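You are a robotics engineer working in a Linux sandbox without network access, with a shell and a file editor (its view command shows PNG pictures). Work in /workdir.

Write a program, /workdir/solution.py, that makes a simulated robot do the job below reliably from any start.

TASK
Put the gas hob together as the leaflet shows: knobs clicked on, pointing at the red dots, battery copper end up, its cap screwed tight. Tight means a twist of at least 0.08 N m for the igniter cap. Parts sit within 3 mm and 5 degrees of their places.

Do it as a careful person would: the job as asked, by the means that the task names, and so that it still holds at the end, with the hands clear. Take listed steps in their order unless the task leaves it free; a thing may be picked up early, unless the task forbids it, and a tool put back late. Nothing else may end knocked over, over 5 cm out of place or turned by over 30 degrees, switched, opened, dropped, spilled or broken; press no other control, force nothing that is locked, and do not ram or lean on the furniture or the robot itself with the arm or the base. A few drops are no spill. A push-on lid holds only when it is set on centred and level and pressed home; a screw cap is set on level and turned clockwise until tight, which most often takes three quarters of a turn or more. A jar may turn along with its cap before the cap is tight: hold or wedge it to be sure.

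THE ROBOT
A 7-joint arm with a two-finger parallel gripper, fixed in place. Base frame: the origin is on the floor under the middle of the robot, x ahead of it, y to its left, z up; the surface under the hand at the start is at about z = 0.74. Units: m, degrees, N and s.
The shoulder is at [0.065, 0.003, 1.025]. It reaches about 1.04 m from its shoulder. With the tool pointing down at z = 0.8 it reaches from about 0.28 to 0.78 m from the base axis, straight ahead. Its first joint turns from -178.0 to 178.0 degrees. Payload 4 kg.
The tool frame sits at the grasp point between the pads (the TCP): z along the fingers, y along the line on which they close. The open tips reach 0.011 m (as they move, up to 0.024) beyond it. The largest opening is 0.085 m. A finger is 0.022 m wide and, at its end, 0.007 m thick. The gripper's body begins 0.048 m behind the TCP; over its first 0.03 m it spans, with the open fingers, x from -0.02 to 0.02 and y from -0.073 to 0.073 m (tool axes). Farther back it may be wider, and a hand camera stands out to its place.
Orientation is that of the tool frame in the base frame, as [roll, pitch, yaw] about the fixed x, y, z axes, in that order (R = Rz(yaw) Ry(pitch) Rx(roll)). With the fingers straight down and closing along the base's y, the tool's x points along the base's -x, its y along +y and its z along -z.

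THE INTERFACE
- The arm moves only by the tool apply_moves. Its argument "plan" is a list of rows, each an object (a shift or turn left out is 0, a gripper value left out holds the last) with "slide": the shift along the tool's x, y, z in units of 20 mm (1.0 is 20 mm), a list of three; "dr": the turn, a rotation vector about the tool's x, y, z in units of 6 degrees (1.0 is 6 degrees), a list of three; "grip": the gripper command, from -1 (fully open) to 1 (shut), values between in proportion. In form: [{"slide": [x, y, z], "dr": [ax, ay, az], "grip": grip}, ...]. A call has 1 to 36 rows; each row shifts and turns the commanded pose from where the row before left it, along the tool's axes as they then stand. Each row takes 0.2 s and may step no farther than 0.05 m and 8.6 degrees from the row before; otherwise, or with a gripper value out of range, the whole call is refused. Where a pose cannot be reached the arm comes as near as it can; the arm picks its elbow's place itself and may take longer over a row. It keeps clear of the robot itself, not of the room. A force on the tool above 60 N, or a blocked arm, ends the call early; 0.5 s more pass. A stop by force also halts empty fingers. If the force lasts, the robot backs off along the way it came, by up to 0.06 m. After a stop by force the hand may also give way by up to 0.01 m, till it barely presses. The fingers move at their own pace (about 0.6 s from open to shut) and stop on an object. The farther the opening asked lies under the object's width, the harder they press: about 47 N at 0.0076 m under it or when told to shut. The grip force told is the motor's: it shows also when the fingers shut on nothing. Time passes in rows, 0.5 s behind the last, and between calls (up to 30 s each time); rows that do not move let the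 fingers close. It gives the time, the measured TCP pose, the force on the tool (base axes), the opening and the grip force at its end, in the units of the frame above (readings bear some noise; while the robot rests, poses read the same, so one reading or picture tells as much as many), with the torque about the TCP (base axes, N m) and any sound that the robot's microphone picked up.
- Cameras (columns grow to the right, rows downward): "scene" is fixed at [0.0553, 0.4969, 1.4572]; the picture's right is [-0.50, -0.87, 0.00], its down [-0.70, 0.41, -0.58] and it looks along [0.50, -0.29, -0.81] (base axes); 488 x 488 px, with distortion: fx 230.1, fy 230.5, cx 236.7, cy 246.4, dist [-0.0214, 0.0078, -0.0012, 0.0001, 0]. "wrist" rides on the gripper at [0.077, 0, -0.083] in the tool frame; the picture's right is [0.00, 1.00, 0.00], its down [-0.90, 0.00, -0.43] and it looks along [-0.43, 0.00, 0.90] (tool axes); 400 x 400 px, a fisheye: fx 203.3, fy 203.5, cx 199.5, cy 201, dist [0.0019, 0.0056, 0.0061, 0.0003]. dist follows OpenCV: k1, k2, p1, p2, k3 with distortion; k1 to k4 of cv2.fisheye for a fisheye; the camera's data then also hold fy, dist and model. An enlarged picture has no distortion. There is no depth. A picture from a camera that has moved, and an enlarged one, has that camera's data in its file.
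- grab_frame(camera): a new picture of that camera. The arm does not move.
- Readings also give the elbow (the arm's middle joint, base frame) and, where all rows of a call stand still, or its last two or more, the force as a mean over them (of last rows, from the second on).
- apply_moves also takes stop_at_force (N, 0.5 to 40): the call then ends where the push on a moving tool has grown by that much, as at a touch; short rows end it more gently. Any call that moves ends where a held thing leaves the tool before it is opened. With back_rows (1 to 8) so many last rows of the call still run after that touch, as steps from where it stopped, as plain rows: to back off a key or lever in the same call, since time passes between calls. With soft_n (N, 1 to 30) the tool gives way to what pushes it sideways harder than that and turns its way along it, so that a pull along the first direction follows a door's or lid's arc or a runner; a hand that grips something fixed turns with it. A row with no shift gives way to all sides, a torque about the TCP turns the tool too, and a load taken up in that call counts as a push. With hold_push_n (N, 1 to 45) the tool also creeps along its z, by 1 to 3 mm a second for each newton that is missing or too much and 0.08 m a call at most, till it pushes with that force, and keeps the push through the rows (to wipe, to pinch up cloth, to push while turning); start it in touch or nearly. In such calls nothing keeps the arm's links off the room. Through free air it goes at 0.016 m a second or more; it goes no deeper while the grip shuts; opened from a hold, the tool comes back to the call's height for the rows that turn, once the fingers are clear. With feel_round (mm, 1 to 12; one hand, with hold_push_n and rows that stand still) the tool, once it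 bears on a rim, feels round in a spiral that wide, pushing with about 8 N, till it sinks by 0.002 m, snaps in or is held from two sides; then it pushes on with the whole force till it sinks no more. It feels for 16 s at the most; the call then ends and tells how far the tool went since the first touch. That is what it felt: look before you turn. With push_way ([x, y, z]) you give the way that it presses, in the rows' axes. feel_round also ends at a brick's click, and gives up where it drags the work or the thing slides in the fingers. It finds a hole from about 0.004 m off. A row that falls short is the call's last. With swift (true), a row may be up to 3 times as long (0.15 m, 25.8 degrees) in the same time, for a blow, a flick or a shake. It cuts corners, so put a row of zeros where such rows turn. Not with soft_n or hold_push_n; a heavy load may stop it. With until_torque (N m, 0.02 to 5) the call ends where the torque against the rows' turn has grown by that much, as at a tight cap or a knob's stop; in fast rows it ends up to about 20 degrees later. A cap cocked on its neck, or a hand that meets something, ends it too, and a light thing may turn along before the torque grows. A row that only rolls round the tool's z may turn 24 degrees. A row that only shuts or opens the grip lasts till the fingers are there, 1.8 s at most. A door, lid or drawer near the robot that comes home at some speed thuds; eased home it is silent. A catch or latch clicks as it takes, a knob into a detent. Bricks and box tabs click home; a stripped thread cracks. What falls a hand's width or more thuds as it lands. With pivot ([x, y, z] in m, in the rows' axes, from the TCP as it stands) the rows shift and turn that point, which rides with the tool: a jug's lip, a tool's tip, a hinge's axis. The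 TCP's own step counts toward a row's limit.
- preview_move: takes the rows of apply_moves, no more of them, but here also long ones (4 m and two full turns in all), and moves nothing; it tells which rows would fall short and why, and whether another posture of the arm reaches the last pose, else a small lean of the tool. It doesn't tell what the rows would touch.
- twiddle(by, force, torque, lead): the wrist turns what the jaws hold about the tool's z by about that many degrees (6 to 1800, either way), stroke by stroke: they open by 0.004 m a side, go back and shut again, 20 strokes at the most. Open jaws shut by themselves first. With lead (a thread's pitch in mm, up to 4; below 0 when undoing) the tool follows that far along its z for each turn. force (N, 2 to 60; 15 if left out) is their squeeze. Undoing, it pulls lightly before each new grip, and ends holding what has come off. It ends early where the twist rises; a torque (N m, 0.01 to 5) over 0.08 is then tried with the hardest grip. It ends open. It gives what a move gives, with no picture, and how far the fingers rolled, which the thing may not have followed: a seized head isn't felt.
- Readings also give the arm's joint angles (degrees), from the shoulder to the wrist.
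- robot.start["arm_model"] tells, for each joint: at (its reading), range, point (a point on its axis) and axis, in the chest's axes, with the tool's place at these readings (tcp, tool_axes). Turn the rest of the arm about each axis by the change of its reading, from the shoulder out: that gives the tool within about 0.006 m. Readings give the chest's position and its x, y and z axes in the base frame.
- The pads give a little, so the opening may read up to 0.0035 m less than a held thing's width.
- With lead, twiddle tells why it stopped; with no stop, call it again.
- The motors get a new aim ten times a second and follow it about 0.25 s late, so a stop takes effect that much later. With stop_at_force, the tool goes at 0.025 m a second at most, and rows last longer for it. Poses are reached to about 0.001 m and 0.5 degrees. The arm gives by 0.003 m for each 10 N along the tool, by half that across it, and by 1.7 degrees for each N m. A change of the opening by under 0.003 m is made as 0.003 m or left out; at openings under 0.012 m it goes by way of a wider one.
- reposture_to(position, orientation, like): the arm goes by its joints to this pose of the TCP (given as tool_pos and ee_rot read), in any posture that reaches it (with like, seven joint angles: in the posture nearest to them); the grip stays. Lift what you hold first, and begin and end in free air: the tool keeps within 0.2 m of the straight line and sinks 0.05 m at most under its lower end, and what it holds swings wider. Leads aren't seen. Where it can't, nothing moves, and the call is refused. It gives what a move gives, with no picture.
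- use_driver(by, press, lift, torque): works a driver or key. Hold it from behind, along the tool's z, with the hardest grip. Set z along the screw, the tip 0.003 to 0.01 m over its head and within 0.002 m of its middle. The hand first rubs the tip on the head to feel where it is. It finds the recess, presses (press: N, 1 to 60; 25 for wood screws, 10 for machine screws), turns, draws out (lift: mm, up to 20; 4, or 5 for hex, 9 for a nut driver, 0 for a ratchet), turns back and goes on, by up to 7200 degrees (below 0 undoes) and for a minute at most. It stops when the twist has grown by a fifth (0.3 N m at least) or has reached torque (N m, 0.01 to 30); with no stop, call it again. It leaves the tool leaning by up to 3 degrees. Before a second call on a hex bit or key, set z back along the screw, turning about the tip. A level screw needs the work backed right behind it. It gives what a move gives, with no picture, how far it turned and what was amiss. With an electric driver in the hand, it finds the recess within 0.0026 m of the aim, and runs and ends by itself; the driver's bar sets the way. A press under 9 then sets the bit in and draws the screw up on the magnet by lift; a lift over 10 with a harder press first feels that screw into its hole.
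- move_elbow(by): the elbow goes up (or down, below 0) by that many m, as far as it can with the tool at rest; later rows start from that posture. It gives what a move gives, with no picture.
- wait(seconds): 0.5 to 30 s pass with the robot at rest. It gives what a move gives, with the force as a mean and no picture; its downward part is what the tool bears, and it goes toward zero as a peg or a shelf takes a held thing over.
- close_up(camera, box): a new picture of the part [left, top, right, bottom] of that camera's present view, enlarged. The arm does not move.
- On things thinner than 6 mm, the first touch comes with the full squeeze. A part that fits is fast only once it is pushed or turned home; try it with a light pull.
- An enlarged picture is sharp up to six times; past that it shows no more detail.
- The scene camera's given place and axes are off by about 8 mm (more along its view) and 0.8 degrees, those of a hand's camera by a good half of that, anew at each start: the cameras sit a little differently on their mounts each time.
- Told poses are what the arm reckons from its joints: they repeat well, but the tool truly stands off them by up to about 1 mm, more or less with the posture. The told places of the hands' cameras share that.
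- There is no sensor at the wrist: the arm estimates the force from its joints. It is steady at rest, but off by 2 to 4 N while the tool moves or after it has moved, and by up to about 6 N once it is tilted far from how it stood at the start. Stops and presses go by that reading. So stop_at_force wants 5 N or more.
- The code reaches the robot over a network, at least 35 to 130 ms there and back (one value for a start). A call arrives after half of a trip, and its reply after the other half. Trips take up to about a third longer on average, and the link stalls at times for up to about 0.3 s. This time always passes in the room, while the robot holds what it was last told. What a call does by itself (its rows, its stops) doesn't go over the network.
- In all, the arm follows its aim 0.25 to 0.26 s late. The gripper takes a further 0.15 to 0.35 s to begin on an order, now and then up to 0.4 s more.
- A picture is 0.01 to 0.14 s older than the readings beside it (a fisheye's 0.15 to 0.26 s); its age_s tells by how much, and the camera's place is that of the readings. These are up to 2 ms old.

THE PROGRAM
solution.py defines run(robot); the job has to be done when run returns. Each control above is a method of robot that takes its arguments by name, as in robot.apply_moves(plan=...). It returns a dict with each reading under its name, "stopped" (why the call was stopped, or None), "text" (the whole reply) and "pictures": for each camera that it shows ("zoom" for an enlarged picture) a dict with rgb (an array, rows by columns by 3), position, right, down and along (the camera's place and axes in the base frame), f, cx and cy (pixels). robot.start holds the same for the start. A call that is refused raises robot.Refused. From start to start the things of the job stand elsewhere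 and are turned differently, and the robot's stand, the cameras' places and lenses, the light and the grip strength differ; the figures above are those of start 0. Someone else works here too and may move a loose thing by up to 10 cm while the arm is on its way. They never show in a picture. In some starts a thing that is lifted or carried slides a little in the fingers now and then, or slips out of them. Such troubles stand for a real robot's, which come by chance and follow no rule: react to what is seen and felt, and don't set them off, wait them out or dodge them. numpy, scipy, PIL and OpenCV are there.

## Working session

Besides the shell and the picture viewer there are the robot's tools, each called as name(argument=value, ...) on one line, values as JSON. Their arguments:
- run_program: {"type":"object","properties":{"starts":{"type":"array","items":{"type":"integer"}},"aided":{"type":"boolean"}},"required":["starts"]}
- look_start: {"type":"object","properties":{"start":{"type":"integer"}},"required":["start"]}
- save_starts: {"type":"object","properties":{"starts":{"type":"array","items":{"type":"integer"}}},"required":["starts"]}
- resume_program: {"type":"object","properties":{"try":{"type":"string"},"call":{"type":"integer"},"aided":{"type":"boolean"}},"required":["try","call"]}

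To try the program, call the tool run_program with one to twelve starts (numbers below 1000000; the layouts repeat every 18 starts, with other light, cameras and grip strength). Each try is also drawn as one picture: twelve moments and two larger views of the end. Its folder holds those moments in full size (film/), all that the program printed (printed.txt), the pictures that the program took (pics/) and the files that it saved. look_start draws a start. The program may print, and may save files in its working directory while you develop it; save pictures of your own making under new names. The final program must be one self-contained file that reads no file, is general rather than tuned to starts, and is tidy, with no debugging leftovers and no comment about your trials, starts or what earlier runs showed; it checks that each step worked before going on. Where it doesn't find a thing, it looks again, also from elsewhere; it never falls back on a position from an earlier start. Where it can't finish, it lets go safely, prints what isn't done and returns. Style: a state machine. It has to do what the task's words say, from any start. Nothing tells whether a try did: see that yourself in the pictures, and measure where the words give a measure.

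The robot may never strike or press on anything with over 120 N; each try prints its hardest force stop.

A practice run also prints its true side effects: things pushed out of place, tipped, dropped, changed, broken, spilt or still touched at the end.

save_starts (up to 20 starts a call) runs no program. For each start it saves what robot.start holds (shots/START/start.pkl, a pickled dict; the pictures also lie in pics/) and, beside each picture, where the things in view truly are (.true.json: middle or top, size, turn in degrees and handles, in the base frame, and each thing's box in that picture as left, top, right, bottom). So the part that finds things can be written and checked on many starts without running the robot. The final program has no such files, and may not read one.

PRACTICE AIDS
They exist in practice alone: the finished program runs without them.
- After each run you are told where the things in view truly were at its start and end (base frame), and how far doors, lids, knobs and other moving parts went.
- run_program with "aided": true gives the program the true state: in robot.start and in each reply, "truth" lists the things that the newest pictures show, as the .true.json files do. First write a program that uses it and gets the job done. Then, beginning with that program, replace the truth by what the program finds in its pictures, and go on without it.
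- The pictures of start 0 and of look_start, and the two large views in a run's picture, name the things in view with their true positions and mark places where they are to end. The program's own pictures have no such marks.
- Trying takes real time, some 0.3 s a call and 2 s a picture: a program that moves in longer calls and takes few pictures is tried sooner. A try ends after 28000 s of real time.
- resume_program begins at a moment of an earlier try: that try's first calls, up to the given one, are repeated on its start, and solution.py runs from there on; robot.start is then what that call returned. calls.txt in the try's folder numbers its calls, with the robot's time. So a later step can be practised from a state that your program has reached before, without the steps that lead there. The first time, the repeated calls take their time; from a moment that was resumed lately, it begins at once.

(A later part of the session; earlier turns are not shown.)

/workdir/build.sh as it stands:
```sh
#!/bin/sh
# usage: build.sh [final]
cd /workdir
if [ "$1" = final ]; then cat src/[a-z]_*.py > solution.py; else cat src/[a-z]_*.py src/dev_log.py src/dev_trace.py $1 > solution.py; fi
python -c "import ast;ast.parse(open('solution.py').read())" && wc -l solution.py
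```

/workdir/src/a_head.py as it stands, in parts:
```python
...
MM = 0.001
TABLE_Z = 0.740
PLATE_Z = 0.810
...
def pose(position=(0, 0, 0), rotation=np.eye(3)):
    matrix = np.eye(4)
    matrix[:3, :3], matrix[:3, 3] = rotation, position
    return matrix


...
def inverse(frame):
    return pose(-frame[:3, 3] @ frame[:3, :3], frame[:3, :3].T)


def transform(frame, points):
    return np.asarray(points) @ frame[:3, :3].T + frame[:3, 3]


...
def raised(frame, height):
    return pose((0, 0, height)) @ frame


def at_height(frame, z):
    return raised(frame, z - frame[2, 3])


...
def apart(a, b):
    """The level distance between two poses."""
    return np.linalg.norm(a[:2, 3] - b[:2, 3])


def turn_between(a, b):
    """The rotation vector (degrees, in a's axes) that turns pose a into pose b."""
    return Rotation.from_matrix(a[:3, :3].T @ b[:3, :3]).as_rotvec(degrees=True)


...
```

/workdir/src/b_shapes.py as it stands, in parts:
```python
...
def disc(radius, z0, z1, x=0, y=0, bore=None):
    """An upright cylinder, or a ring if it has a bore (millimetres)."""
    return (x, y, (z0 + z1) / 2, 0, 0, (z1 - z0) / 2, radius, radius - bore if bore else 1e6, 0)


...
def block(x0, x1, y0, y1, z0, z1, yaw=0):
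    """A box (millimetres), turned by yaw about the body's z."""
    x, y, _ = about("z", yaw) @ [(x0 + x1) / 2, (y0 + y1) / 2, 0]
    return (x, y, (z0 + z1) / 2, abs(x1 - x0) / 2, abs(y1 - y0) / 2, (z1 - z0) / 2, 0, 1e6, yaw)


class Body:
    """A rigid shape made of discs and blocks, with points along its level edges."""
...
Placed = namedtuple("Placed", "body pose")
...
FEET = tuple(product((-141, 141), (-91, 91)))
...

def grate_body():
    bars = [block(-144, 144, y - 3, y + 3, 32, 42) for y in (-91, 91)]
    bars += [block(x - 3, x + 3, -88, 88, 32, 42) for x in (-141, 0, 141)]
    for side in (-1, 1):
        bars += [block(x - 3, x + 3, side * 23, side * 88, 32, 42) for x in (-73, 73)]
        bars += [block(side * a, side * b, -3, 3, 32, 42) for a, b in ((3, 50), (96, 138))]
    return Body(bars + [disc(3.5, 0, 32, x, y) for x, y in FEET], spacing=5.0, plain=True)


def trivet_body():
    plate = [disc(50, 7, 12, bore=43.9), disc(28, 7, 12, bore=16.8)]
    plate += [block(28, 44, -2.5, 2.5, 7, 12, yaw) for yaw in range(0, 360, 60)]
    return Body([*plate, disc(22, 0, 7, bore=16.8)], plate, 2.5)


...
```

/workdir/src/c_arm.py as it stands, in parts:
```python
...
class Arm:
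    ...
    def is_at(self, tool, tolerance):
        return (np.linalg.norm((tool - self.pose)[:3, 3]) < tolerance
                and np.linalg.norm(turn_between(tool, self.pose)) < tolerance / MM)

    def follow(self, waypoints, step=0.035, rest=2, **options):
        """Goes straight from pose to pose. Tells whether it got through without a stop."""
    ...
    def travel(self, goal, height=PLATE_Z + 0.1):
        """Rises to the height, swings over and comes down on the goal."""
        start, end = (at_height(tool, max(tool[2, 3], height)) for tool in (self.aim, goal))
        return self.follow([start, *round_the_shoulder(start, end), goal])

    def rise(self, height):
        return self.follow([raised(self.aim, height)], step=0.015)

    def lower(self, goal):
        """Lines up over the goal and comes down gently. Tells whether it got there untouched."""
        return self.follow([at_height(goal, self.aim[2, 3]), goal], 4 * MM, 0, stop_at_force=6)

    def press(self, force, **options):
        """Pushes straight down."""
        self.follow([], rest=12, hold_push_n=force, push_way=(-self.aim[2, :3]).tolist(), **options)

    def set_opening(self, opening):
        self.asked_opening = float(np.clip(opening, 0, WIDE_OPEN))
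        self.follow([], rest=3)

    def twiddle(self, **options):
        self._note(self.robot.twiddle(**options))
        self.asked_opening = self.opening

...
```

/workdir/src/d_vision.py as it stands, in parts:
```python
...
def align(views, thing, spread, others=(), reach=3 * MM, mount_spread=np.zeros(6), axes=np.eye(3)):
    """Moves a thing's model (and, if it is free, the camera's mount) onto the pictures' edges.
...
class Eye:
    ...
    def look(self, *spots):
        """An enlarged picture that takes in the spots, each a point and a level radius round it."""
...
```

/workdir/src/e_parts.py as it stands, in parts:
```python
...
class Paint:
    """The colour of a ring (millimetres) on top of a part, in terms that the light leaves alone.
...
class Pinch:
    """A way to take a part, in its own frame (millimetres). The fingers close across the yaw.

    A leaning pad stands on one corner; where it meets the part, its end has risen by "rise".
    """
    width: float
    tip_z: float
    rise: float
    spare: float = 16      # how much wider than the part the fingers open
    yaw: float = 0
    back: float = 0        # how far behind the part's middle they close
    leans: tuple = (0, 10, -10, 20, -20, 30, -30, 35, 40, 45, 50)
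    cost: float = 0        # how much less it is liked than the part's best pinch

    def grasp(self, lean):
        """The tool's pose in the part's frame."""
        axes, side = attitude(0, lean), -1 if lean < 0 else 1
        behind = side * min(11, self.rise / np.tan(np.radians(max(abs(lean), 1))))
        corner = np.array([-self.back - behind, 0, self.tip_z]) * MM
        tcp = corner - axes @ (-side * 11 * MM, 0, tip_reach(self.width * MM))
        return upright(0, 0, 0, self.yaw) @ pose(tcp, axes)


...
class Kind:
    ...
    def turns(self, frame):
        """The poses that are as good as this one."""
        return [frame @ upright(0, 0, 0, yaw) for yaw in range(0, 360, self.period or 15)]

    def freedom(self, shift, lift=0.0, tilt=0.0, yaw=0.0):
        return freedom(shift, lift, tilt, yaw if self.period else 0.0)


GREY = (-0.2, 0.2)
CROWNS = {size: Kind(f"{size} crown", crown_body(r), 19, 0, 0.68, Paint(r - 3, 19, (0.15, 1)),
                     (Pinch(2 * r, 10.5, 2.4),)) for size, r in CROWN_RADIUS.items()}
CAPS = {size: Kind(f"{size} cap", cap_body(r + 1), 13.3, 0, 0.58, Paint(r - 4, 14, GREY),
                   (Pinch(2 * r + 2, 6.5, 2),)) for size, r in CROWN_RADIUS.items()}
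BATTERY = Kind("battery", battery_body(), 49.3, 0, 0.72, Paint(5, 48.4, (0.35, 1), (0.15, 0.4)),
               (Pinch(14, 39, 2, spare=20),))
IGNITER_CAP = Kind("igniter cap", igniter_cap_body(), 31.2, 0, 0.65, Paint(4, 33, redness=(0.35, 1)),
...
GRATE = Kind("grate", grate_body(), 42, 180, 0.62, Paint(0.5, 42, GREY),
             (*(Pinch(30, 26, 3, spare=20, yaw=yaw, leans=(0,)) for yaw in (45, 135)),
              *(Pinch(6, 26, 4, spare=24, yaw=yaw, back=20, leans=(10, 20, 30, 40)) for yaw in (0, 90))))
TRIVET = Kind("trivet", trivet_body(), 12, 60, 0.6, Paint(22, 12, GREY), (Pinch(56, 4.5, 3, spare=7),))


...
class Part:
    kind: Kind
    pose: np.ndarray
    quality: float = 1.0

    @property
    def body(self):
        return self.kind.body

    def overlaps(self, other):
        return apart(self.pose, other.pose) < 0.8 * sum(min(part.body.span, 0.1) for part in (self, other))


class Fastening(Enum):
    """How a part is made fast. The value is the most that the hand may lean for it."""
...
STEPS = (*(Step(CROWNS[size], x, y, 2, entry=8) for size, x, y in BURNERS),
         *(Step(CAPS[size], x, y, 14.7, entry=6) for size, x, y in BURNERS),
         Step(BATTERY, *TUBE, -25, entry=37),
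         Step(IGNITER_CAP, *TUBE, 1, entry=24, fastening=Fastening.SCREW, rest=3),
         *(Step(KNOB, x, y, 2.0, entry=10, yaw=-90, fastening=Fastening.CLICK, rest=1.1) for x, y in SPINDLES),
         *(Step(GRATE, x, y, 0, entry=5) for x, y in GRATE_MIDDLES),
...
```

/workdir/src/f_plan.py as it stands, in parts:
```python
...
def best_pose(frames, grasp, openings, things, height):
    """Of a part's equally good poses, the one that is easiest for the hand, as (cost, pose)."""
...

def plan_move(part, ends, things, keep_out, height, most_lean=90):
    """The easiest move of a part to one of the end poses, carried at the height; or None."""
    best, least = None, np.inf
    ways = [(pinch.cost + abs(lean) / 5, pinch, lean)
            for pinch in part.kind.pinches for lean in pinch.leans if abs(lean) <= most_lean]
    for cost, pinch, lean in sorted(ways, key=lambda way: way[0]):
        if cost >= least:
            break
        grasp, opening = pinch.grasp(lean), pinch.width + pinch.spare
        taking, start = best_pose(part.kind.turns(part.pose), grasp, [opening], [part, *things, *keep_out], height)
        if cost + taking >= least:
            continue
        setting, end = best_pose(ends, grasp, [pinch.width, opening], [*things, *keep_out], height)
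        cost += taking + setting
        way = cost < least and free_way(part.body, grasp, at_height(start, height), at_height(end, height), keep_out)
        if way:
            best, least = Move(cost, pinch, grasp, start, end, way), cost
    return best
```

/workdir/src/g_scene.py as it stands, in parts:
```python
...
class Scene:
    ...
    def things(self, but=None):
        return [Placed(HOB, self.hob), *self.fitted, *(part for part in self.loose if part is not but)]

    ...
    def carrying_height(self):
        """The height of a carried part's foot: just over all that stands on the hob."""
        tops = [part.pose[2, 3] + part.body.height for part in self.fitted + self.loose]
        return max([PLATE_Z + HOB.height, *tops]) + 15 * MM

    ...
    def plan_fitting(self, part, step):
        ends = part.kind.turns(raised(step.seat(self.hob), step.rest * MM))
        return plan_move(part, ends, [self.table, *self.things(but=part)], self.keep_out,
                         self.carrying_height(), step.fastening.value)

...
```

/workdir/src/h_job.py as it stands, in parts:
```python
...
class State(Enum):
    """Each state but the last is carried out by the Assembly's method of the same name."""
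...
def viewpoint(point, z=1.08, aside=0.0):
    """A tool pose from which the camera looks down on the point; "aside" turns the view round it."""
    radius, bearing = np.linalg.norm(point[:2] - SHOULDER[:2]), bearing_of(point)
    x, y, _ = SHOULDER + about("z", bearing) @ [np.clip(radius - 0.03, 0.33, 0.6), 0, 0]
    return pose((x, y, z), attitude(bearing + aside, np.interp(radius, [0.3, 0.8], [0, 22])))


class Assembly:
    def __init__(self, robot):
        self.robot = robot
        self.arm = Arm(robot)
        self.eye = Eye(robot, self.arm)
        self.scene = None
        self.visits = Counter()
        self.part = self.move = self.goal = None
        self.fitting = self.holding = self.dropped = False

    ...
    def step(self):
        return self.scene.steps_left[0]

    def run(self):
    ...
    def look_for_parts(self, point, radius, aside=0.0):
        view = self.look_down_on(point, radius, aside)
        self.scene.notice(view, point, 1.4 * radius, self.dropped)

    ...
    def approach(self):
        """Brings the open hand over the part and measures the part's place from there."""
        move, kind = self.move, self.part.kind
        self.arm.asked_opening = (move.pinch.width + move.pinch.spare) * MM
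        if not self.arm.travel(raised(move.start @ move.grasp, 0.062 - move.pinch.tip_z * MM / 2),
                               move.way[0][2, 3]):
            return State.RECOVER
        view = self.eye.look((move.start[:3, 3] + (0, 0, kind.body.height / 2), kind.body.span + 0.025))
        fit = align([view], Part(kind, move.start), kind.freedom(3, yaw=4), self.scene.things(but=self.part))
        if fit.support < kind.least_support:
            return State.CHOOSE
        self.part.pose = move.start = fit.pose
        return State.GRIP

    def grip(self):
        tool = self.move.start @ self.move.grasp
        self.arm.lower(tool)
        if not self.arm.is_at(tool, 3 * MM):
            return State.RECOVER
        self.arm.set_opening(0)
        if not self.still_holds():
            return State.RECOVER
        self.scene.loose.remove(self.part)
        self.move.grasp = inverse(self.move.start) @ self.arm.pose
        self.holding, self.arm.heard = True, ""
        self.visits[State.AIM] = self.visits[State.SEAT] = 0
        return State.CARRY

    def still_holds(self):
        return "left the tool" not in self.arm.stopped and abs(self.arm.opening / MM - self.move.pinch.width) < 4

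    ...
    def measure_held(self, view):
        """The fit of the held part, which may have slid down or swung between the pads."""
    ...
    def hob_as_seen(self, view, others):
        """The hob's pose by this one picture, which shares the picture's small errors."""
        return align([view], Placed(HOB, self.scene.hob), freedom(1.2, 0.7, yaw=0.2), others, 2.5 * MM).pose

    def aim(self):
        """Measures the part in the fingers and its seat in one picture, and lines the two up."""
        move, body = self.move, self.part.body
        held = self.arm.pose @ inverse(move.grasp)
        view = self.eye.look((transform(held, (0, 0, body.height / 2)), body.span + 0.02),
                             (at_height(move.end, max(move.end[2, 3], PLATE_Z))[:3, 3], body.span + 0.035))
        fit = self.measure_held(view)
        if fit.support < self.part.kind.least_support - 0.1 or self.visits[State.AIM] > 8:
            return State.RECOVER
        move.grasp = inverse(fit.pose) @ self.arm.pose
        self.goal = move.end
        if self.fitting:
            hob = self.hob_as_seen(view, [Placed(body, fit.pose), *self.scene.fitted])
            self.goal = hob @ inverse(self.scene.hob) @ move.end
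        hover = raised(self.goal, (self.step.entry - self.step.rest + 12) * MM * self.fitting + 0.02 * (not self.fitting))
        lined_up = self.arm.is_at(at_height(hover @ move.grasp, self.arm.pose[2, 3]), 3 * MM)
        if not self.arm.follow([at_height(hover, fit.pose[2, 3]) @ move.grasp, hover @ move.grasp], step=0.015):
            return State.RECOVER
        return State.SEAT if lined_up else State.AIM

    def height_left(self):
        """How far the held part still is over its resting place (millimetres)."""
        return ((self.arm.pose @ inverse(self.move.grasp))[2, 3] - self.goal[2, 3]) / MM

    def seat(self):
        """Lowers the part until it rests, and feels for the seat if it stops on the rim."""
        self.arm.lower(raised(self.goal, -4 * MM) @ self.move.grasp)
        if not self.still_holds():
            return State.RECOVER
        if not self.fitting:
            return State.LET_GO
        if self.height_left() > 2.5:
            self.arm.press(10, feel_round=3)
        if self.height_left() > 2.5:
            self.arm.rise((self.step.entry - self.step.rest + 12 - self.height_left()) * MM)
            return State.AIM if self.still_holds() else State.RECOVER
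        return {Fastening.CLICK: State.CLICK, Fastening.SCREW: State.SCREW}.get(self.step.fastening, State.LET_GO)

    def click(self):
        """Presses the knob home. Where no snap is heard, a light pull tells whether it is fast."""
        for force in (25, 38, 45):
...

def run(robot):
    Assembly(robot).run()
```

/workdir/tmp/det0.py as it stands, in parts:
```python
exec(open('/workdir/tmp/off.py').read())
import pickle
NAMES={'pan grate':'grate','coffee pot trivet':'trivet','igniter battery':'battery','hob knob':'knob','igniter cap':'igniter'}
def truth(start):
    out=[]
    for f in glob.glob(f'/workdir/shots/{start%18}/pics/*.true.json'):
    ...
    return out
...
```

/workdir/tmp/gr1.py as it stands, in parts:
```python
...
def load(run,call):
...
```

```bash
cd /workdir; python - <<'EOF'
import json,glob
for t in json.load(open(glob.glob('shots/0/pics/*scene.true.json')[0]))['things']: print(t['name'],t.get('size'))
EOF
python - <<'EOF'
import re
def sub(f,a,b,n=1):
    s=open(f).read(); assert a in s,(f,a); open(f,'w').write(s.replace(a,b) if n==0 else s.replace(a,b,n))
f='/workdir/src/b_shapes.py'
s=open(f).read()
a=s.index('def grate_body'); b=s.index('def trivet_body')
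s=s[:a]+'''def grate_body():
    bars = [block(-143.5, 143.5, y - 3, y + 3, 34, 42) for y in (-90.5, 90.5)]
    bars += [block(x - 3, x + 3, -88, 88, 34, 42) for x in (-140.5, 0, 140.5)]
    for side in (-1, 1):
        bars += [block(x - 3, x + 3, side * 23, side * 88, 34, 42) for x in (-73, 73)]
        bars += [block(side * a, side * b, -3, 3, 34, 42) for a, b in ((3, 50), (96, 138))]
    return Body(bars + [disc(3.5, 0, 34, x, y) for x, y in FEET], spacing=5.0, plain=True)


'''+s[b:]
open(f,'w').write(s)
f='/workdir/src/e_parts.py'
sub(f,'''    cost: float = 0        # how much less it is liked than the part's best pinch
''','''    cost: float = 0        # how much less it is liked than the part's best pinch
    drop: float = 0        # how far over its place the part is when the fingertips meet the seat
''')
sub(f,'(Pinch(2 * r, 10.5, 2.4),))','(Pinch(2 * r, 4.5, 2.4, drop=3.5), Pinch(2 * r, 10.5, 2.4, cost=5)))')
sub(f,'''Paint(r - 3, 19, (0.15, 1)),
                     (Pinch(2 * r, 4.5, 2.4, drop=3.5), Pinch(2 * r, 10.5, 2.4, cost=5))) for''','''Paint(r - 3, 19, (0.15, 1)),
                     (Pinch(2 * r, 4.5, 2.4, drop=3.5), Pinch(2 * r, 10.5, 2.4, cost=5)))
          for''')
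sub(f,'(Pinch(2 * r + 2, 6.5, 2),)) for','(Pinch(2 * r + 2, 3.5, 2, drop=2.8), Pinch(2 * r + 2, 7.5, 2, cost=5)))\n        for')
sub(f,'(Pinch(14, 39, 2, spare=20),))','(Pinch(14, 27, 2, spare=20, drop=10), Pinch(14, 39, 2, spare=20, cost=5)))')
sub(f,'Pinch(30, 26, 3,','Pinch(30, 22, 3,'); sub(f,'Pinch(6, 26, 4,','Pinch(6, 22, 4,')
sub(f,'''Paint(22, 12, GREY), (Pinch(56, 4.5, 3, spare=7),))''','''Paint(22, 12, GREY),
              (Pinch(56, 2, 2, spare=7), Pinch(56, 4.5, 3, spare=7, cost=3)))''')
sub(f,'entry=24, fastening=Fastening.SCREW, rest=3','entry=10.6, fastening=Fastening.SCREW, rest=5.1')
sub(f,'''    quality: float = 1.0
''','''    quality: float = 1.0
    screwed: bool = False
''')
f='/workdir/src/f_plan.py'
sub(f,'''def plan_move(part, ends, things, keep_out, height, most_lean=90):
    """The easiest move of a part to one of the end poses, carried at the height; or None."""''','''def plan_move(part, ends, things, keep_out, height, step=None):
    """The easiest move of a part to one of the end poses, carried at the height; or None.

    With a step, the ends are its seat.
    """
    most_lean = step.fastening.value if step else 90''')
sub(f,'''        setting, end = best_pose(ends, grasp, [pinch.width, opening], [*things, *keep_out], height)
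''','''        rest = max(step.rest, pinch.drop) if step else 0
        setting, end = best_pose(ends, raised(grasp, (rest + 1) * MM), [pinch.width, opening],
                                 [*things, *keep_out], height)
''')
f='/workdir/src/g_scene.py'
sub(f,'''        ends = part.kind.turns(raised(step.seat(self.hob), step.rest * MM))
        return plan_move(part, ends, [self.table, *self.things(but=part)], self.keep_out,
                         self.carrying_height(), step.fastening.value)''','''        return plan_move(part, part.kind.turns(step.seat(self.hob)), [self.table, *self.things(but=part)],
                         self.keep_out, self.carrying_height(), step)''')
f='/workdir/src/h_job.py'
s=open(f).read()
a=s.index('    def aim(self):'); b=s.index('def run(robot)')
s=s[:a]+'''    def aim(self):
        """Measures the part in the fingers and its seat in one picture, and lines the two up."""
        move, body = self.move, self.part.body
        held = self.arm.pose @ inverse(move.grasp)
        view = self.eye.look((transform(held, (0, 0, body.height / 2)), min(body.span, 0.1) + 0.02),
                             (at_height(move.end, max(move.end[2, 3], PLATE_Z))[:3, 3], min(body.span, 0.1) + 0.035))
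        fit = self.measure_held(view)
        if fit.support < self.part.kind.least_support - 0.1 or self.visits[State.AIM] > 8:
            return State.RECOVER
        move.grasp = inverse(fit.pose) @ self.arm.pose
        self.goal = move.end
        if self.fitting:
            hob = self.hob_as_seen(view, [Placed(body, fit.pose), *self.scene.fitted])
            self.goal = hob @ inverse(self.scene.hob) @ move.end
        over = at_height(self.goal, fit.pose[2, 3]) @ move.grasp
        if self.arm.is_at(over, 3 * MM):
            return State.SEAT
        return State.AIM if self.arm.follow([over], step=0.015) else State.RECOVER

    def height_left(self):
        """How far the held part still is over its place (millimetres)."""
        return ((self.arm.pose @ inverse(self.move.grasp))[2, 3] - self.goal[2, 3]) / MM

    def on_the_rim(self):
        return self.height_left() > (self.step.entry + max(self.step.rest, self.move.pinch.drop)) / 2

    def seat(self):
        """Lowers the part until it rests, and feels for the seat if it stops on the rim."""
        self.arm.lower(raised(self.goal, -4 * MM) @ self.move.grasp)
        if not self.still_holds():
            return State.RECOVER
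        if not self.fitting:
            return State.LET_GO
        if self.on_the_rim():
            self.arm.press(10, feel_round=3)
        if self.on_the_rim():
            self.arm.rise(self.move.way[-1][2, 3] - self.arm.aim[2, 3])
            return State.AIM if self.still_holds() and self.visits[State.SEAT] < 3 else State.RECOVER
        self.fast = self.step.fastening is Fastening.NONE
        return {Fastening.CLICK: State.CLICK, Fastening.SCREW: State.SCREW}.get(self.step.fastening, State.LET_GO)

    def click(self):
        """Presses the knob home. Where no snap is heard, a light pull tells whether it is fast."""
        for force in (25, 38, 45):
            if "snap" not in self.arm.heard:
                self.arm.press(force)
        self.arm.press(2)
        self.fast = ("snap" in self.arm.heard
                     or not self.arm.follow([raised(self.arm.aim, 0.02)], MM, 0, stop_at_force=6))
        return State.LET_GO if self.fast else State.AIM

    def screw(self):
        """Turns the cap until the twist rises, and once more to be sure of it."""
        stops = 0
        for _ in range(7):
            self.arm.twiddle(by=360, force=20, torque=0.15, lead=2)
            stops = stops + 1 if "twist" in self.arm.stopped else 0
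            if stops == 2:
                break
        self.fast = stops == 2
        return State.LET_GO

    def let_go(self):
        self.part.pose = self.goal
        self.arm.set_opening((self.move.pinch.width + self.move.pinch.spare) * MM)
        self.holding = False
        self.arm.rise(0.05)
        if self.fitting:
            self.visits[State.CHECK] = 0
            return State.CHECK
        self.scene.loose.append(self.part)
        return State.CHOOSE

    def check(self):
        """Looks whether the part sits in its place; in doubt, once more from another side."""
        kind, place = self.part.kind, self.move.end
        again = self.visits[State.CHECK] > 1
        middle = at_height(place, PLATE_Z + 0.02)[:3, 3]
        if again:
            self.arm.travel(viewpoint(middle, z=PLATE_Z + 0.1, aside=50))
        view = self.eye.look((middle, min(kind.body.span, 0.1) + 0.035))
        hob = self.hob_as_seen(view, [Part(kind, place), *self.scene.fitted])
        seen_place = hob @ inverse(self.scene.hob) @ place
        fit = max((align([view], Part(kind, raised(seen_place, height * MM)), kind.freedom(1.5, 2, 2, 3),
                         self.scene.things()) for height in np.arange(0, self.step.entry + 2, 4)),
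                  key=lambda fit: fit.support)
        found = fit.support > kind.least_support - 0.05
        off = np.linalg.norm(transform(fit.pose - seen_place, kind.body.edges), axis=1).max()
        if found and self.fast and off < 2.8 * MM and np.linalg.norm(turn_between(seen_place, fit.pose)) < 4:
            self.scene.fitted.append(Part(kind, place))
            self.visits.clear()
        elif not again:
            return State.CHECK
        elif found:
            self.scene.loose.append(Part(kind, fit.pose, screwed=self.step.fastening is Fastening.SCREW))
        else:
            self.dropped = True
            return State.RECOVER
        return State.CHOOSE

    # ------------------------------------------------------------ ending

    def put_back(self):
        """Takes whatever the fingers hold back to where it was, and draws the open hand up."""
        move = self.move
        if self.holding and self.still_holds():
            nearest = np.argmin([apart(tool, self.arm.pose) for tool in move.way])
            self.arm.follow([at_height(self.arm.aim, move.way[nearest][2, 3]), *move.way[nearest::-1]])
            self.arm.lower(raised(move.start, -4 * MM) @ move.grasp)
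        if move:
            self.arm.set_opening((move.pinch.width + move.pinch.spare) * MM)
        self.holding = False
        self.arm.rise(max(PLATE_Z + 0.1 - self.arm.aim[2, 3], 0))

    def recover(self):
        """After a mishap: frees the hand and looks for the part round the spot."""
        self.dropped |= self.holding and not self.still_holds()
        self.put_back()
        if self.scene is None:
            return State.FIND_HOB
        self.look_for_parts(at_height(self.arm.pose, TABLE_Z)[:3, 3], 0.19)
        return State.CHOOSE

    def finish(self):
        self.put_back()
        self.arm.travel(viewpoint(np.array([0.45, 0, PLATE_Z])))
        left = self.scene.steps_left if self.scene else STEPS
        print("Not done: " + ", ".join(step.kind.name for step in left) if left else "The hob is put together.")
        return State.DONE


'''+s[b:]
s=s.replace("self.fitting = self.holding = self.dropped = False","self.fitting = self.holding = self.fast = self.dropped = False")
s=s.replace("kind.body.height / 2), kind.body.span + 0.025))","kind.body.height / 2), min(kind.body.span, 0.1) + 0.025))")
s=s.replace("""        self.arm.set_opening(0)
        if not self.still_holds():""","""        self.arm.set_opening(0)
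        if self.part.screwed:
            self.arm.twiddle(by=-1440, lead=-2, torque=0.5)
            self.arm.set_opening(0)
        if not self.still_holds():""")
open(f,'w').write(s)
EOF
./build.sh; cat tmp/plan0.py
```

```text
large burner crown [0.06, 0.06, 0.019]
large burner cap [0.062, 0.062, 0.014]
medium burner crown [0.052, 0.052, 0.019]
medium burner cap [0.054, 0.054, 0.014]
small burner crown [0.042, 0.042, 0.019]
small burner cap [0.044, 0.044, 0.014]
medium burner crown [0.052, 0.052, 0.019]
medium burner cap [0.054, 0.054, 0.014]
pan grate [0.19, 0.29, 0.042]
pan grate [0.19, 0.29, 0.042]
coffee pot trivet [0.1, 0.1, 0.012]
igniter battery [0.014, 0.014, 0.05]
hob knob [0.034, 0.034, 0.023]
hob knob [0.034, 0.034, 0.023]
hob knob [0.034, 0.034, 0.023]
hob knob [0.034, 0.034, 0.023]
1306 solution.py
exec(open('/workdir/tmp/det0.py').read())
K={**{f'crown {s}':k for s,k in CROWNS.items()},**{f'cap {s}':k for s,k in CAPS.items()},'battery':BATTERY,'igniter':IGNITER_CAP,'knob':KNOB,'grate':GRATE,'trivet':TRIVET}
HOBS={0:(.5,.05),1:(.5,.05),7:(.45,-.1),3:(.45,.1),5:(.5,.05),6:(.55,0),8:(.5,.05),9:(.55,-.05),12:(.5,0),14:(.55,.05),17:(.45,-.2)}
EXTRA={0:('igniter',(.5845,-.4905)),7:('battery',(.32,-.54)),12:('igniter',(.7,-.6)),17:('igniter',(.54,-.81)),6:('igniter',(.71,-.61)),14:('igniter',(.73,-.55)),8:('igniter',(.7,-.55)),3:('igniter',(.58,-.46)),5:('igniter',(.58,-.52))}
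def layout(s):
    T=truth(s)
    if s in EXTRA and not any(n==EXTRA[s][0] for n,p,y in T): T.append((*EXTRA[s],0))
    return upright(*HOBS[s],PLATE_Z),[Part(K[n],upright(*p,TABLE_Z,y+90*(n=='grate'))) for n,p,y in T]
def heading(t): return np.degrees(np.arctan2(t[0,1],-t[1,1]))
def lean(t): return np.degrees(np.arctan2(t[2,0],-t[2,2]))
if __name__=='__main__' and sys.argv[0].endswith('plan0.py'):
  for s in HOBS:
    hob,loose=layout(s); sc=Scene(hob); sc.loose=loose; out=[]; t0=time.time()
    for st in STEPS:
        c=[p for p in sc.loose if p.kind is st.kind]
        if c:
            p=min(c,key=lambda p:apart(p.pose,st.seat(hob)))
            r=np.linalg.norm(p.pose[:2,3]-SHOULDER[:2]); txt=f'{st.kind.name[:2]}{st.kind.name[-2:]} {r:.2f} '
            pl=sc.plan_fitting(p,st)
            for _ in range(3):
              if not pl:
                pl=sc.plan_setting_down(p)
                if pl: txt+=f'S{lean(pl.grasp):.0f}>{np.linalg.norm(pl.end[:2,3]-SHOULDER[:2]):.2f} '; p.pose=pl.end; pl=sc.plan_fitting(p,st)
            if not pl or lean(pl.grasp) or pl.cost>5 or 'S' in txt: out.append(txt+(f'L{lean(pl.grasp):.0f} c{pl.cost:.0f}' if pl else 'NONE'))
            sc.loose.remove(p)
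        sc.fitted.append(Part(st.kind,st.seat(hob)))
    print(s,round(time.time()-t0),' | '.join(out),flush=True)
```

```bash
cd /workdir; time python tmp/plan0.py
```

```text
0 8 igap 0.72 S10>0.54 L0 c1 | knob 0.79 S20>0.55 L0 c4 | knob 0.69 L0 c5 | knob 0.84 S30>0.55 L0 c4 | grte 0.70 L10 c3
1 7 knob 0.73 L10 c7 | knob 0.76 L20 c9 | grte 0.78 L20 c5 | grte 0.73 L10 c2
7 8 smwn 0.18 L-20 c13 | igap 0.81 S20>0.55 L0 c1 | knob 0.47 L0 c5 | grte 0.76 L20 c6 | tret 0.74 L10 c7
3 8 smwn 0.27 L-10 c5 | smap 0.24 L-10 c4 | knob 0.73 L10 c5 | knob 0.84 S40>0.55 L0 c3 | grte 0.77 L20 c5
5 7 mewn 0.24 L-10 c5 | igap 0.74 S10>0.53 L0 c1 | knob 0.74 L10 c7 | knob 0.87 S35>0.55 L0 c4 | grte 0.72 L10 c3
6 7 mewn 0.73 L10 c5 | bary 0.82 L30 c9 | igap 0.89 S35>0.56 L0 c1 | knob 0.73 L10 c7 | knob 0.53 L0 c5 | grte 0.84 L30 c9 | grte 0.72 L10 c3
8 6 lawn 0.26 L-10 c5 | igap 0.84 S30>0.53 L0 c1 | knob 0.72 L10 c6 | knob 0.65 L0 c5 | knob 0.71 L10 c6 | knob 0.78 L20 c8 | grte 0.82 S30>0.66 L0 c1
9 6 bary 0.81 L30 c9 | knob 0.53 L0 c5 | knob 0.75 L20 c8 | grte 0.70 L10 c2 | grte 0.77 L20 c6
12 6 lawn 0.72 L10 c5 | mewn 0.26 L-10 c5 | bary 0.76 L20 c7 | igap 0.88 S35>0.57 L0 c1 | grte 0.81 L20 c6 | grte 0.74 L10 c4
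14 7 lawn 0.73 L10 c5 | igap 0.87 S30>0.54 L0 c1 | knob 0.72 L-10 c7 | knob 0.83 S30>0.55 L0 c4 | grte 0.82 L30 c9
17 6 lawn 0.23 L-10 c5 | laap 0.71 L10 c4 | bary 0.89 L35 c11 | igap 0.94 S45>0.56 L0 c1 | grte 0.82 L30 c10 | tret 0.83 L30 c12
real	1m15.591s
user	1m13.301s
sys	0m0.178s
```

run_program(starts=[0,2,3,6,9,12])

```text
start 0: the program ran to its end; ended at 843 s after 329 calls; force stops 0; side effects: none; picture: runs/018_start0/film.png
truly, at the start (base frame, m): large burner crown middle [0.282, 0.378, 0.749], turned 8.0 degrees; large burner cap middle [0.407, -0.358, 0.747], turned -2.0 degrees; medium burner crown middle [0.375, 0.481, 0.749], turned 31.0 degrees; medium burner cap middle [0.371, -0.261, 0.747], turned 2.0 degrees; small burner crown middle [0.281, 0.263, 0.749], turned -128.0 degrees; small burner cap middle [0.287, -0.296, 0.747], turned -7.0 degrees; medium burner crown middle [0.388, 0.379, 0.749], turned -96.0 degrees; medium burner cap middle [0.327, -0.368, 0.747], turned -99.0 degrees; pan grate middle [0.611, 0.427, 0.761], turned -92.0 degrees; pan grate middle [0.611, -0.332, 0.761], turned -87.0 degrees; coffee pot trivet middle [0.484, -0.545, 0.746], turned -70.0 degrees; igniter battery middle [0.39, -0.442, 0.765], turned 93.0 degrees; hob knob middle [0.275, 0.599, 0.751], turned -63.0 degrees; hob knob middle [0.354, 0.626, 0.751], turned -180.0 degrees; hob knob middle [0.537, 0.69, 0.751], turned -9.0 degrees; hob knob middle [0.599, 0.582, 0.751], turned 147.0 degrees
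truly, at the end (base frame, m): large burner crown middle [0.427, 0.195, 0.821], turned -38.0 degrees; large burner cap middle [0.427, 0.195, 0.832], turned 57.0 degrees; medium burner crown middle [0.573, -0.005, 0.821], turned -30.0 degrees; medium burner cap middle [0.574, 0.195, 0.832], turned 78.0 degrees; small burner crown middle [0.427, -0.005, 0.821], turned -158.0 degrees; small burner cap middle [0.427, -0.005, 0.832], turned 53.0 degrees; medium burner crown middle [0.573, 0.195, 0.821], turned -128.0 degrees; medium burner cap middle [0.574, -0.006, 0.832], turned -40.0 degrees; pan grate middle [0.5, 0.195, 0.831], turned -90.0 degrees; pan grate middle [0.5, -0.005, 0.831], turned -90.0 degrees; coffee pot trivet middle [0.427, -0.006, 0.85], turned -31.0 degrees; hob knob middle [0.439, -0.155, 0.824], turned -90.0 degrees; hob knob middle [0.5, -0.155, 0.824], turned -90.0 degrees; hob knob middle [0.378, -0.155, 0.824], turned -90.0 degrees; hob knob middle [0.561, -0.155, 0.824], turned -90.0 degrees; igniter cap middle [0.622, -0.155, 0.828], turned 25.0 degrees
The hob is put together.

start 2: the program ran to its end; ended at 807 s after 301 calls; force stops 0; side effects: none; picture: runs/018_start2/film.png
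truly, at the start (base frame, m): large burner crown middle [0.275, 0.228, 0.749], turned 177.0 degrees; large burner cap middle [0.367, -0.44, 0.747], turned -115.0 degrees; medium burner crown middle [0.263, 0.428, 0.749], turned -19.0 degrees; medium burner cap middle [0.346, -0.296, 0.747], turned -89.0 degrees; small burner crown middle [0.27, 0.319, 0.749], turned -114.0 degrees; small burner cap middle [0.292, -0.205, 0.747], turned 177.0 degrees; medium burner crown middle [0.341, 0.371, 0.749], turned -6.0 degrees; medium burner cap middle [0.272, -0.398, 0.747], turned 131.0 degrees; pan grate middle [0.618, 0.435, 0.761], turned -89.0 degrees; pan grate middle [0.627, -0.378, 0.761], turned -88.0 degrees; coffee pot trivet middle [0.333, -0.568, 0.746], turned -9.0 degrees; igniter battery middle [0.509, -0.504, 0.765], turned 121.0 degrees; hob knob middle [0.4, 0.489, 0.751], turned -79.0 degrees; hob knob middle [0.285, 0.58, 0.751], turned 33.0 degrees; hob knob middle [0.355, 0.545, 0.751], turned -175.0 degrees; hob knob middle [0.528, 0.628, 0.751], turned 103.0 degrees
truly, at the end (base frame, m): large burner crown middle [0.426, 0.145, 0.821], turned 161.0 degrees; large burner cap middle [0.426, 0.145, 0.832], turned -40.0 degrees; medium burner crown middle [0.572, -0.055, 0.821], turned -78.0 degrees; medium burner cap middle [0.574, 0.145, 0.832], turned 2.0 degrees; small burner crown middle [0.427, -0.055, 0.821], turned 176.0 degrees; small burner cap middle [0.426, -0.055, 0.832], turned 174.0 degrees; medium burner crown middle [0.573, 0.145, 0.821], turned -51.0 degrees; medium burner cap middle [0.573, -0.055, 0.832], turned -169.0 degrees; pan grate middle [0.5, 0.145, 0.831], turned -90.0 degrees; pan grate middle [0.501, -0.055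, 0.831], turned -90.0 degrees; coffee pot trivet middle [0.428, -0.055, 0.85], turned 30.0 degrees; hob knob middle [0.561, -0.205, 0.824], turned -90.0 degrees; hob knob middle [0.439, -0.205, 0.824], turned -90.0 degrees; hob knob middle [0.5, -0.205, 0.824], turned -90.0 degrees; hob knob middle [0.378, -0.205, 0.824], turned -89.0 degrees; igniter cap middle [0.622, -0.205, 0.828], turned -18.0 degrees
The hob is put together.

start 3: the program ran to its end; ended at 803 s after 305 calls; force stops 0; side effects: none; picture: runs/018_start3/film.png
truly, at the start (base frame, m): large burner crown middle [0.226, 0.419, 0.749], turned 66.0 degrees; large burner cap middle [0.352, -0.336, 0.747], turned 177.0 degrees; medium burner crown middle [0.237, 0.541, 0.749], turned 165.0 degrees; medium burner cap middle [0.345, -0.253, 0.747], turned -111.0 degrees; small burner crown middle [0.221, 0.214, 0.749], turned -165.0 degrees; small burner cap middle [0.236, -0.17, 0.747], turned -91.0 degrees; medium burner crown middle [0.317, 0.428, 0.749], turned -62.0 degrees; medium burner cap middle [0.252, -0.274, 0.747], turned -94.0 degrees; pan grate middle [0.646, 0.503, 0.761], turned -80.0 degrees; pan grate middle [0.599, -0.292, 0.761], turned -98.0 degrees; coffee pot trivet middle [0.241, -0.403, 0.746], turned 1.0 degrees; igniter battery middle [0.499, -0.473, 0.765], turned -72.0 degrees; hob knob middle [0.217, 0.636, 0.751], turned 65.0 degrees; hob knob middle [0.377, 0.538, 0.751], turned 35.0 degrees; hob knob middle [0.354, 0.673, 0.751], turned -28.0 degrees; hob knob middle [0.547, 0.689, 0.751], turned 18.0 degrees
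truly, at the end (base frame, m): large burner crown middle [0.378, 0.245, 0.821], turned 49.0 degrees; large burner cap middle [0.379, 0.245, 0.832], turned -91.0 degrees; medium burner crown middle [0.524, 0.046, 0.821], turned 90.0 degrees; medium burner cap middle [0.522, 0.245, 0.832], turned -36.0 degrees; small burner crown middle [0.377, 0.045, 0.821], turned 166.0 degrees; small burner cap middle [0.378, 0.045, 0.832], turned -62.0 degrees; medium burner crown middle [0.522, 0.245, 0.821], turned -108.0 degrees; medium burner cap middle [0.524, 0.045, 0.832], turned -34.0 degrees; pan grate middle [0.45, 0.246, 0.831], turned -90.0 degrees; pan grate middle [0.45, 0.045, 0.831], turned -90.0 degrees; coffee pot trivet middle [0.377, 0.045, 0.85], turned 89.0 degrees; hob knob middle [0.45, -0.105, 0.824], turned -90.0 degrees; hob knob middle [0.511, -0.105, 0.824], turned -90.0 degrees; hob knob middle [0.389, -0.105, 0.824], turned -91.0 degrees; hob knob middle [0.328, -0.105, 0.824], turned -90.0 degrees; igniter cap middle [0.572, -0.105, 0.828], turned -3.0 degrees
The hob is put together.

start 6: the program ran to its end; ended at 1322 s after 535 calls; force stops 0; side effects: none; picture: runs/018_start6/film.png
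truly, at the start (base frame, m): large burner crown middle [0.358, 0.338, 0.749], turned 4.0 degrees; large burner cap middle [0.445, -0.41, 0.747], turned -90.0 degrees; medium burner crown middle [0.333, 0.237, 0.749], turned -133.0 degrees; medium burner cap middle [0.451, -0.312, 0.747], turned -84.0 degrees; small burner crown middle [0.54, 0.339, 0.749], turned -167.0 degrees; small burner cap middle [0.342, -0.214, 0.747], turned -78.0 degrees; medium burner crown middle [0.419, 0.632, 0.749], turned -125.0 degrees; medium burner cap middle [0.355, -0.416, 0.747], turned -60.0 degrees; pan grate middle [0.806, 0.377, 0.761], turned -87.0 degrees; pan grate middle [0.644, -0.419, 0.761], turned -92.0 degrees; coffee pot trivet middle [0.371, -0.611, 0.746], turned 104.0 degrees; igniter battery middle [0.544, -0.665, 0.765], turned -6.0 degrees; hob knob middle [0.357, 0.504, 0.751], turned -16.0 degrees; hob knob middle [0.345, 0.446, 0.751], turned 178.0 degrees; hob knob middle [0.43, 0.559, 0.751], turned 8.0 degrees; hob knob middle [0.596, 0.498, 0.751], turned -144.0 degrees
truly, at the end (base frame, m): large burner cap middle [0.478, 0.144, 0.832], turned -45.0 degrees; medium burner crown middle [0.623, 0.145, 0.821], turned -162.0 degrees; medium burner cap middle [0.624, 0.145, 0.832], turned -10.0 degrees; small burner cap middle [0.478, -0.055, 0.832], turned -63.0 degrees; medium burner crown middle [0.622, -0.055, 0.821], turned 173.0 degrees; medium burner cap middle [0.623, -0.055, 0.832], turned 0.0 degrees; pan grate middle [0.812, 0.377, 0.761], turned -88.0 degrees; pan grate middle [0.55, 0.145, 0.831], turned -90.0 degrees; coffee pot trivet middle [0.371, -0.611, 0.746], turned 104.0 degrees; hob knob middle [0.489, -0.205, 0.824],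 turned -90.0 degrees; hob knob middle [0.55, -0.205, 0.824], turned -90.0 degrees; hob knob middle [0.428, -0.205, 0.824], turned -90.0 degrees; hob knob middle [0.611, -0.205, 0.824], turned -90.0 degrees; igniter cap middle [0.672, -0.205, 0.828], turned 24.0 degrees; table gas hob middle [0.561, 0.002, 0.783], turned -90.0 degrees
Not done: grate, trivet

start 9: the program ran to its end; ended at 768 s after 287 calls; force stops 0; side effects: none; picture: runs/018_start9/film.png
truly, at the start (base frame, m): large burner crown middle [0.33, 0.255, 0.749], turned -43.0 degrees; large burner cap middle [0.444, -0.457, 0.747], turned -92.0 degrees; medium burner crown middle [0.427, 0.582, 0.749], turned -166.0 degrees; medium burner cap middle [0.452, -0.349, 0.747], turned -95.0 degrees; small burner crown middle [0.403, 0.501, 0.749], turned 81.0 degrees; small burner cap middle [0.326, -0.287, 0.747], turned -100.0 degrees; medium burner crown middle [0.437, 0.259, 0.749], turned -35.0 degrees; medium burner cap middle [0.355, -0.447, 0.747], turned -113.0 degrees; pan grate middle [0.684, 0.325, 0.761], turned -89.0 degrees; pan grate middle [0.68, -0.455, 0.761], turned -71.0 degrees; coffee pot trivet middle [0.41, -0.585, 0.746], turned 3.0 degrees; igniter battery middle [0.539, -0.655, 0.765], turned 130.0 degrees; hob knob middle [0.388, 0.421, 0.751], turned -165.0 degrees; hob knob middle [0.485, 0.449, 0.751], turned -130.0 degrees; hob knob middle [0.536, 0.582, 0.751], turned 5.0 degrees; hob knob middle [0.498, 0.521, 0.751], turned 125.0 degrees
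truly, at the end (base frame, m): large burner cap middle [0.478, 0.095, 0.832], turned -32.0 degrees; medium burner crown middle [0.623, -0.105, 0.821], turned 119.0 degrees; medium burner cap middle [0.623, 0.095, 0.832], turned -4.0 degrees; small burner crown middle [0.477, -0.105, 0.821], turned 6.0 degrees; small burner cap middle [0.477, -0.105, 0.832], turned -85.0 degrees; medium burner crown middle [0.623, 0.096, 0.821], turned -85.0 degrees; medium burner cap middle [0.624, -0.106, 0.832], turned -68.0 degrees; pan grate middle [0.551, 0.095, 0.831], turned -90.0 degrees; pan grate middle [0.551, -0.105, 0.831], turned -90.0 degrees; coffee pot trivet middle [0.477, -0.105, 0.85], turned 29.0 degrees; hob knob middle [0.611, -0.255, 0.824], turned -90.0 degrees; hob knob middle [0.55, -0.255, 0.824], turned -89.0 degrees; hob knob middle [0.428, -0.255, 0.824], turned -91.0 degrees; hob knob middle [0.489, -0.255, 0.824], turned -90.0 degrees; igniter cap middle [0.672, -0.255, 0.828], turned 96.0 degrees; table gas hob middle [0.561, -0.047, 0.783], turned -90.0 degrees
The hob is put together.

start 12: the program ran to its end; ended at 953 s after 369 calls; force stops 0; side effects: none; picture: runs/018_start12/film.png
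truly, at the start (base frame, m): large burner crown middle [0.44, 0.607, 0.749], turned 107.0 degrees; large burner cap middle [0.456, -0.412, 0.747], turned -103.0 degrees; medium burner crown middle [0.344, 0.613, 0.749], turned -74.0 degrees; medium burner cap middle [0.275, -0.266, 0.747], turned -93.0 degrees; small burner crown middle [0.305, 0.537, 0.749], turned 113.0 degrees; small burner cap middle [0.28, -0.384, 0.747], turned 123.0 degrees; medium burner crown middle [0.286, 0.128, 0.749], turned 107.0 degrees; medium burner cap middle [0.405, -0.322, 0.747], turned -147.0 degrees; pan grate middle [0.714, 0.481, 0.761], turned -153.0 degrees; pan grate middle [0.677, -0.417, 0.761], turned -72.0 degrees; coffee pot trivet middle [0.342, -0.53, 0.746], turned 100.0 degrees; igniter battery middle [0.523, -0.605, 0.765], turned 16.0 degrees; hob knob middle [0.376, 0.372, 0.751], turned -102.0 degrees; hob knob middle [0.304, 0.402, 0.751], turned -113.0 degrees; hob knob middle [0.479, 0.361, 0.751], turned -33.0 degrees; hob knob middle [0.405, 0.499, 0.751], turned -66.0 degrees
truly, at the end (base frame, m): large burner crown middle [0.428, 0.145, 0.821], turned 70.0 degrees; large burner cap middle [0.428, 0.145, 0.832], turned -57.0 degrees; medium burner crown middle [0.573, -0.055, 0.821], turned -134.0 degrees; medium burner cap middle [0.573, 0.144, 0.832], turned -48.0 degrees; small burner crown middle [0.426, -0.055, 0.821], turned 40.0 degrees; small burner cap middle [0.427, -0.055, 0.832], turned 172.0 degrees; medium burner crown middle [0.573, 0.145, 0.821], turned 138.0 degrees; medium burner cap middle [0.574, -0.055, 0.832], turned -102.0 degrees; pan grate middle [0.714, 0.481, 0.761], turned -153.0 degrees; pan grate middle [0.677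, -0.417, 0.761], turned -72.0 degrees; coffee pot trivet middle [0.342, -0.53, 0.746], turned 100.0 degrees; hob knob middle [0.369, 0.372, 0.751], turned -103.0 degrees; hob knob middle [0.5, -0.205, 0.824], turned -90.0 degrees; hob knob middle [0.561, -0.205, 0.824], turned -90.0 degrees; hob knob middle [0.439, -0.205, 0.824], turned -90.0 degrees; igniter cap middle [0.622, -0.205, 0.828], turned 98.0 degrees
Not done: knob, grate, grate, trivet
```

```bash
cd /workdir; python tmp/summ.py runs/018_start*
```

```text
== runs/018_start0 329 calls: The hob is put together.
   96 lg cap: held s0.91 [-0.1, -0.5, -4.7] [0.1, 0.1, -0.0]
   ign 5.8 tw360.0 tw360.0 tw322.0! tw2.0!
   235 knob: held s0.89 [-0.3, -0.4, -5.5] [3.8, -0.1, 0.1]
   239 knob: feel
   265 knob:  apply plan=6 t708.9 [289.4, 499.2, 842.6] w 0.0 g 35.5 q [68, 43, 4, 81, -4, 55, -32] stopped in row 4: the held thing left the tool; the commande 
   265 knob: carry->RECOVER 
   278 knob: held s0.88 [0.5, 0.3, -2.8] [3.1, 0.3, 0.9]
== runs/018_start12 369 calls: Not done: knob, grate, grate, trivet
   67 med crown:  apply plan=6 t158.2 [343.3, 612.1, 844.9] w 40.8 g 2.0 q [64, 61, -3, 42, 2, 76, -6] stopped in row 5: the held thing left the tool; the commande 
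   67 med crown: carry->RECOVER 
   120 med cap: held s0.92 [0.1, -0.3, -6.3] [0.2, 0.3, 0.0]
   160 battery: held s0.97 [-0.1, -0.7, -2.1] [0.2, -0.4, 0.0]
   ign 4.7 tw360.0 tw360.0 tw323.0! tw1.0!
   202 knob: held s0.89 [-0.0, -0.4, -2.0] [4.5, 0.0, -0.1]
   219 knob:  apply plan=6 t605.5 [377.1, 371.7, 892.4] w 21.1 g 0.0 q [55, 33, 9, 92, -6, 56, -58] stopped in row 6: the held thing left the tool; the commande 
   219 knob: carry->RECOVER 
   232 knob: held s0.91 [-0.0, -0.0, -2.0] [4.2, 0.1, 0.5]
   250 knob: held s0.9 [-0.2, -0.5, -1.5] [4.0, -0.2, 0.4]
   254 knob: feel
   260 knob: choose->SURVEY 
   286 knob: choose->SURVEY 
   313 knob: choose->SURVEY 
   341 knob: choose->SURVEY 
   366 knob: choose->SURVEY 
== runs/018_start2 301 calls: The hob is put together.
   133 sm cap:  apply plan=6 t306.4 [291.7, -205.1, 851.0] w 0.0 g 31.3 q [-38, 19, 4, 128, -2, 33, 29] stopped in row 5: the held thing left the tool; the commande 
   133 sm cap: carry->RECOVER 
   ign 5.5 tw360.0 tw360.0 tw323.0! tw2.0!
   201 knob: held s0.88 [0.7, -0.3, -1.9] [4.6, 0.4, 0.5]
   205 knob: feel
   267 grate: held s0.86 [-1.0, -0.3, -4.1] [-0.0, 1.9, -0.0]
== runs/018_start3 305 calls: The hob is put together.
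   41 lg crown: grip->RECOVER 
   107 lg cap: held s0.81 [-0.2, 0.2, -3.9] [-0.1, -0.1, -0.0]
   ign 5.2 tw360.0 tw360.0 tw360.0 tw2.0! tw2.0!
   191 knob: held s0.95 [0.3, 0.2, -2.8] [-0.1, -2.2, -0.3]
   225 knob: feel
   254 knob: feel
   283 grate: held s0.68 [0.0, 0.2, -3.1] [-0.1, -0.0, 0.1]
   285 grate: feel
== runs/018_start6 535 calls: Not done: grate, trivet
   52 med crown: approach s0.0 [0.0, 0.0, 0.0]
   52 med crown: approach->CHOOSE 
   54 med crown: choose->CHOOSE 
   ign 5.8 tw360.0 tw360.0 tw328.0! tw1.0!
   234 knob: held s0.88 [0.4, -0.1, -1.3] [3.8, 0.5, 0.4]
   252 knob: held s0.86 [0.6, 0.1, -1.6] [4.3, 0.6, 0.2]
   268 grate:  apply plan=6 t704.6 [765.2, 365.6, 835.9] w 6.0 g 38.4 q [35, 64, 7, 43, 11, 52, -34] stopped in row 6: the arm was blocked; the commanded pose is [('stops so far', '1')]
   268 grate: carry->RECOVER 
   281 grate:  apply plan=6 t736.5 [765.0, 364.7, 843.8] w 6.0 g 38.4 q [35, 63, 7, 44, 10, 52, -34] stopped in row 6: the arm was blocked; the commanded pose is [('stops so far', '2')]
   281 grate: carry->RECOVER 
   294 grate:  apply plan=6 t767.7 [767.7, 367.1, 824.3] w 6.0 g 38.4 q [36, 67, 9, 38, 9, 56, -36] stopped in row 6: the arm was blocked; the commanded pose is [('stops so far', '3')]
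   294 grate: carry->RECOVER 
   295 grate:  apply plan=6 t770.0 [772.1, 372.9, 849.6] w 6.0 g 38.3 q [36, 65, 9, 39, 9, 55, -36] stopped in row 6: the arm was blocked; the commanded pose is [('stops so far', '4')]
   304 grate: approach s0.65 [0.9, -0.0, 0.0]
   307 grate:  apply plan=6 t797.5 [762.3, 368.5, 832.2] w 6.0 g 38.1 q [36, 66, 9, 40, 9, 55, -35] stopped in row 6: the arm was blocked; the commanded pose is [('stops so far', '5')]
   307 grate: carry->RECOVER 
   320 grate:  apply plan=6 t825.6 [767.6, 369.4, 828.8] w 6.0 g 38.7 q [36, 67, 9, 37, 8, 57, -35] stopped in row 6: the arm was blocked; the commanded pose is [('stops so far', '6')]
   320 grate: carry->RECOVER 
   ...
   512 grate:  apply plan=6 t1269.8 [773.7, 372.7, 826.2] w 6.0 g 38.4 q [36, 69, 10, 34, 8, 58, -34] stopped in row 6: the arm was blocked; the commanded pose is [('stops so far', '29')]
   524 grate:  apply plan=7 t1297.8 [791.9, 382.7, 895.6] w 0.0 g 31.0 q [36, 64, 10, 35, 8, 56, -34] stopped in row 6: the held thing left the tool; the commande [('stops so far', '29')]
   524 grate: carry->RECOVER 
== runs/018_start9 287 calls: The hob is put together.
   ign 5.4 tw360.0 tw360.0 tw328.0! tw2.0!
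   253 grate: held s0.9 [-1.6, 0.2, -4.6] [-0.2, 2.3, -0.1]
```

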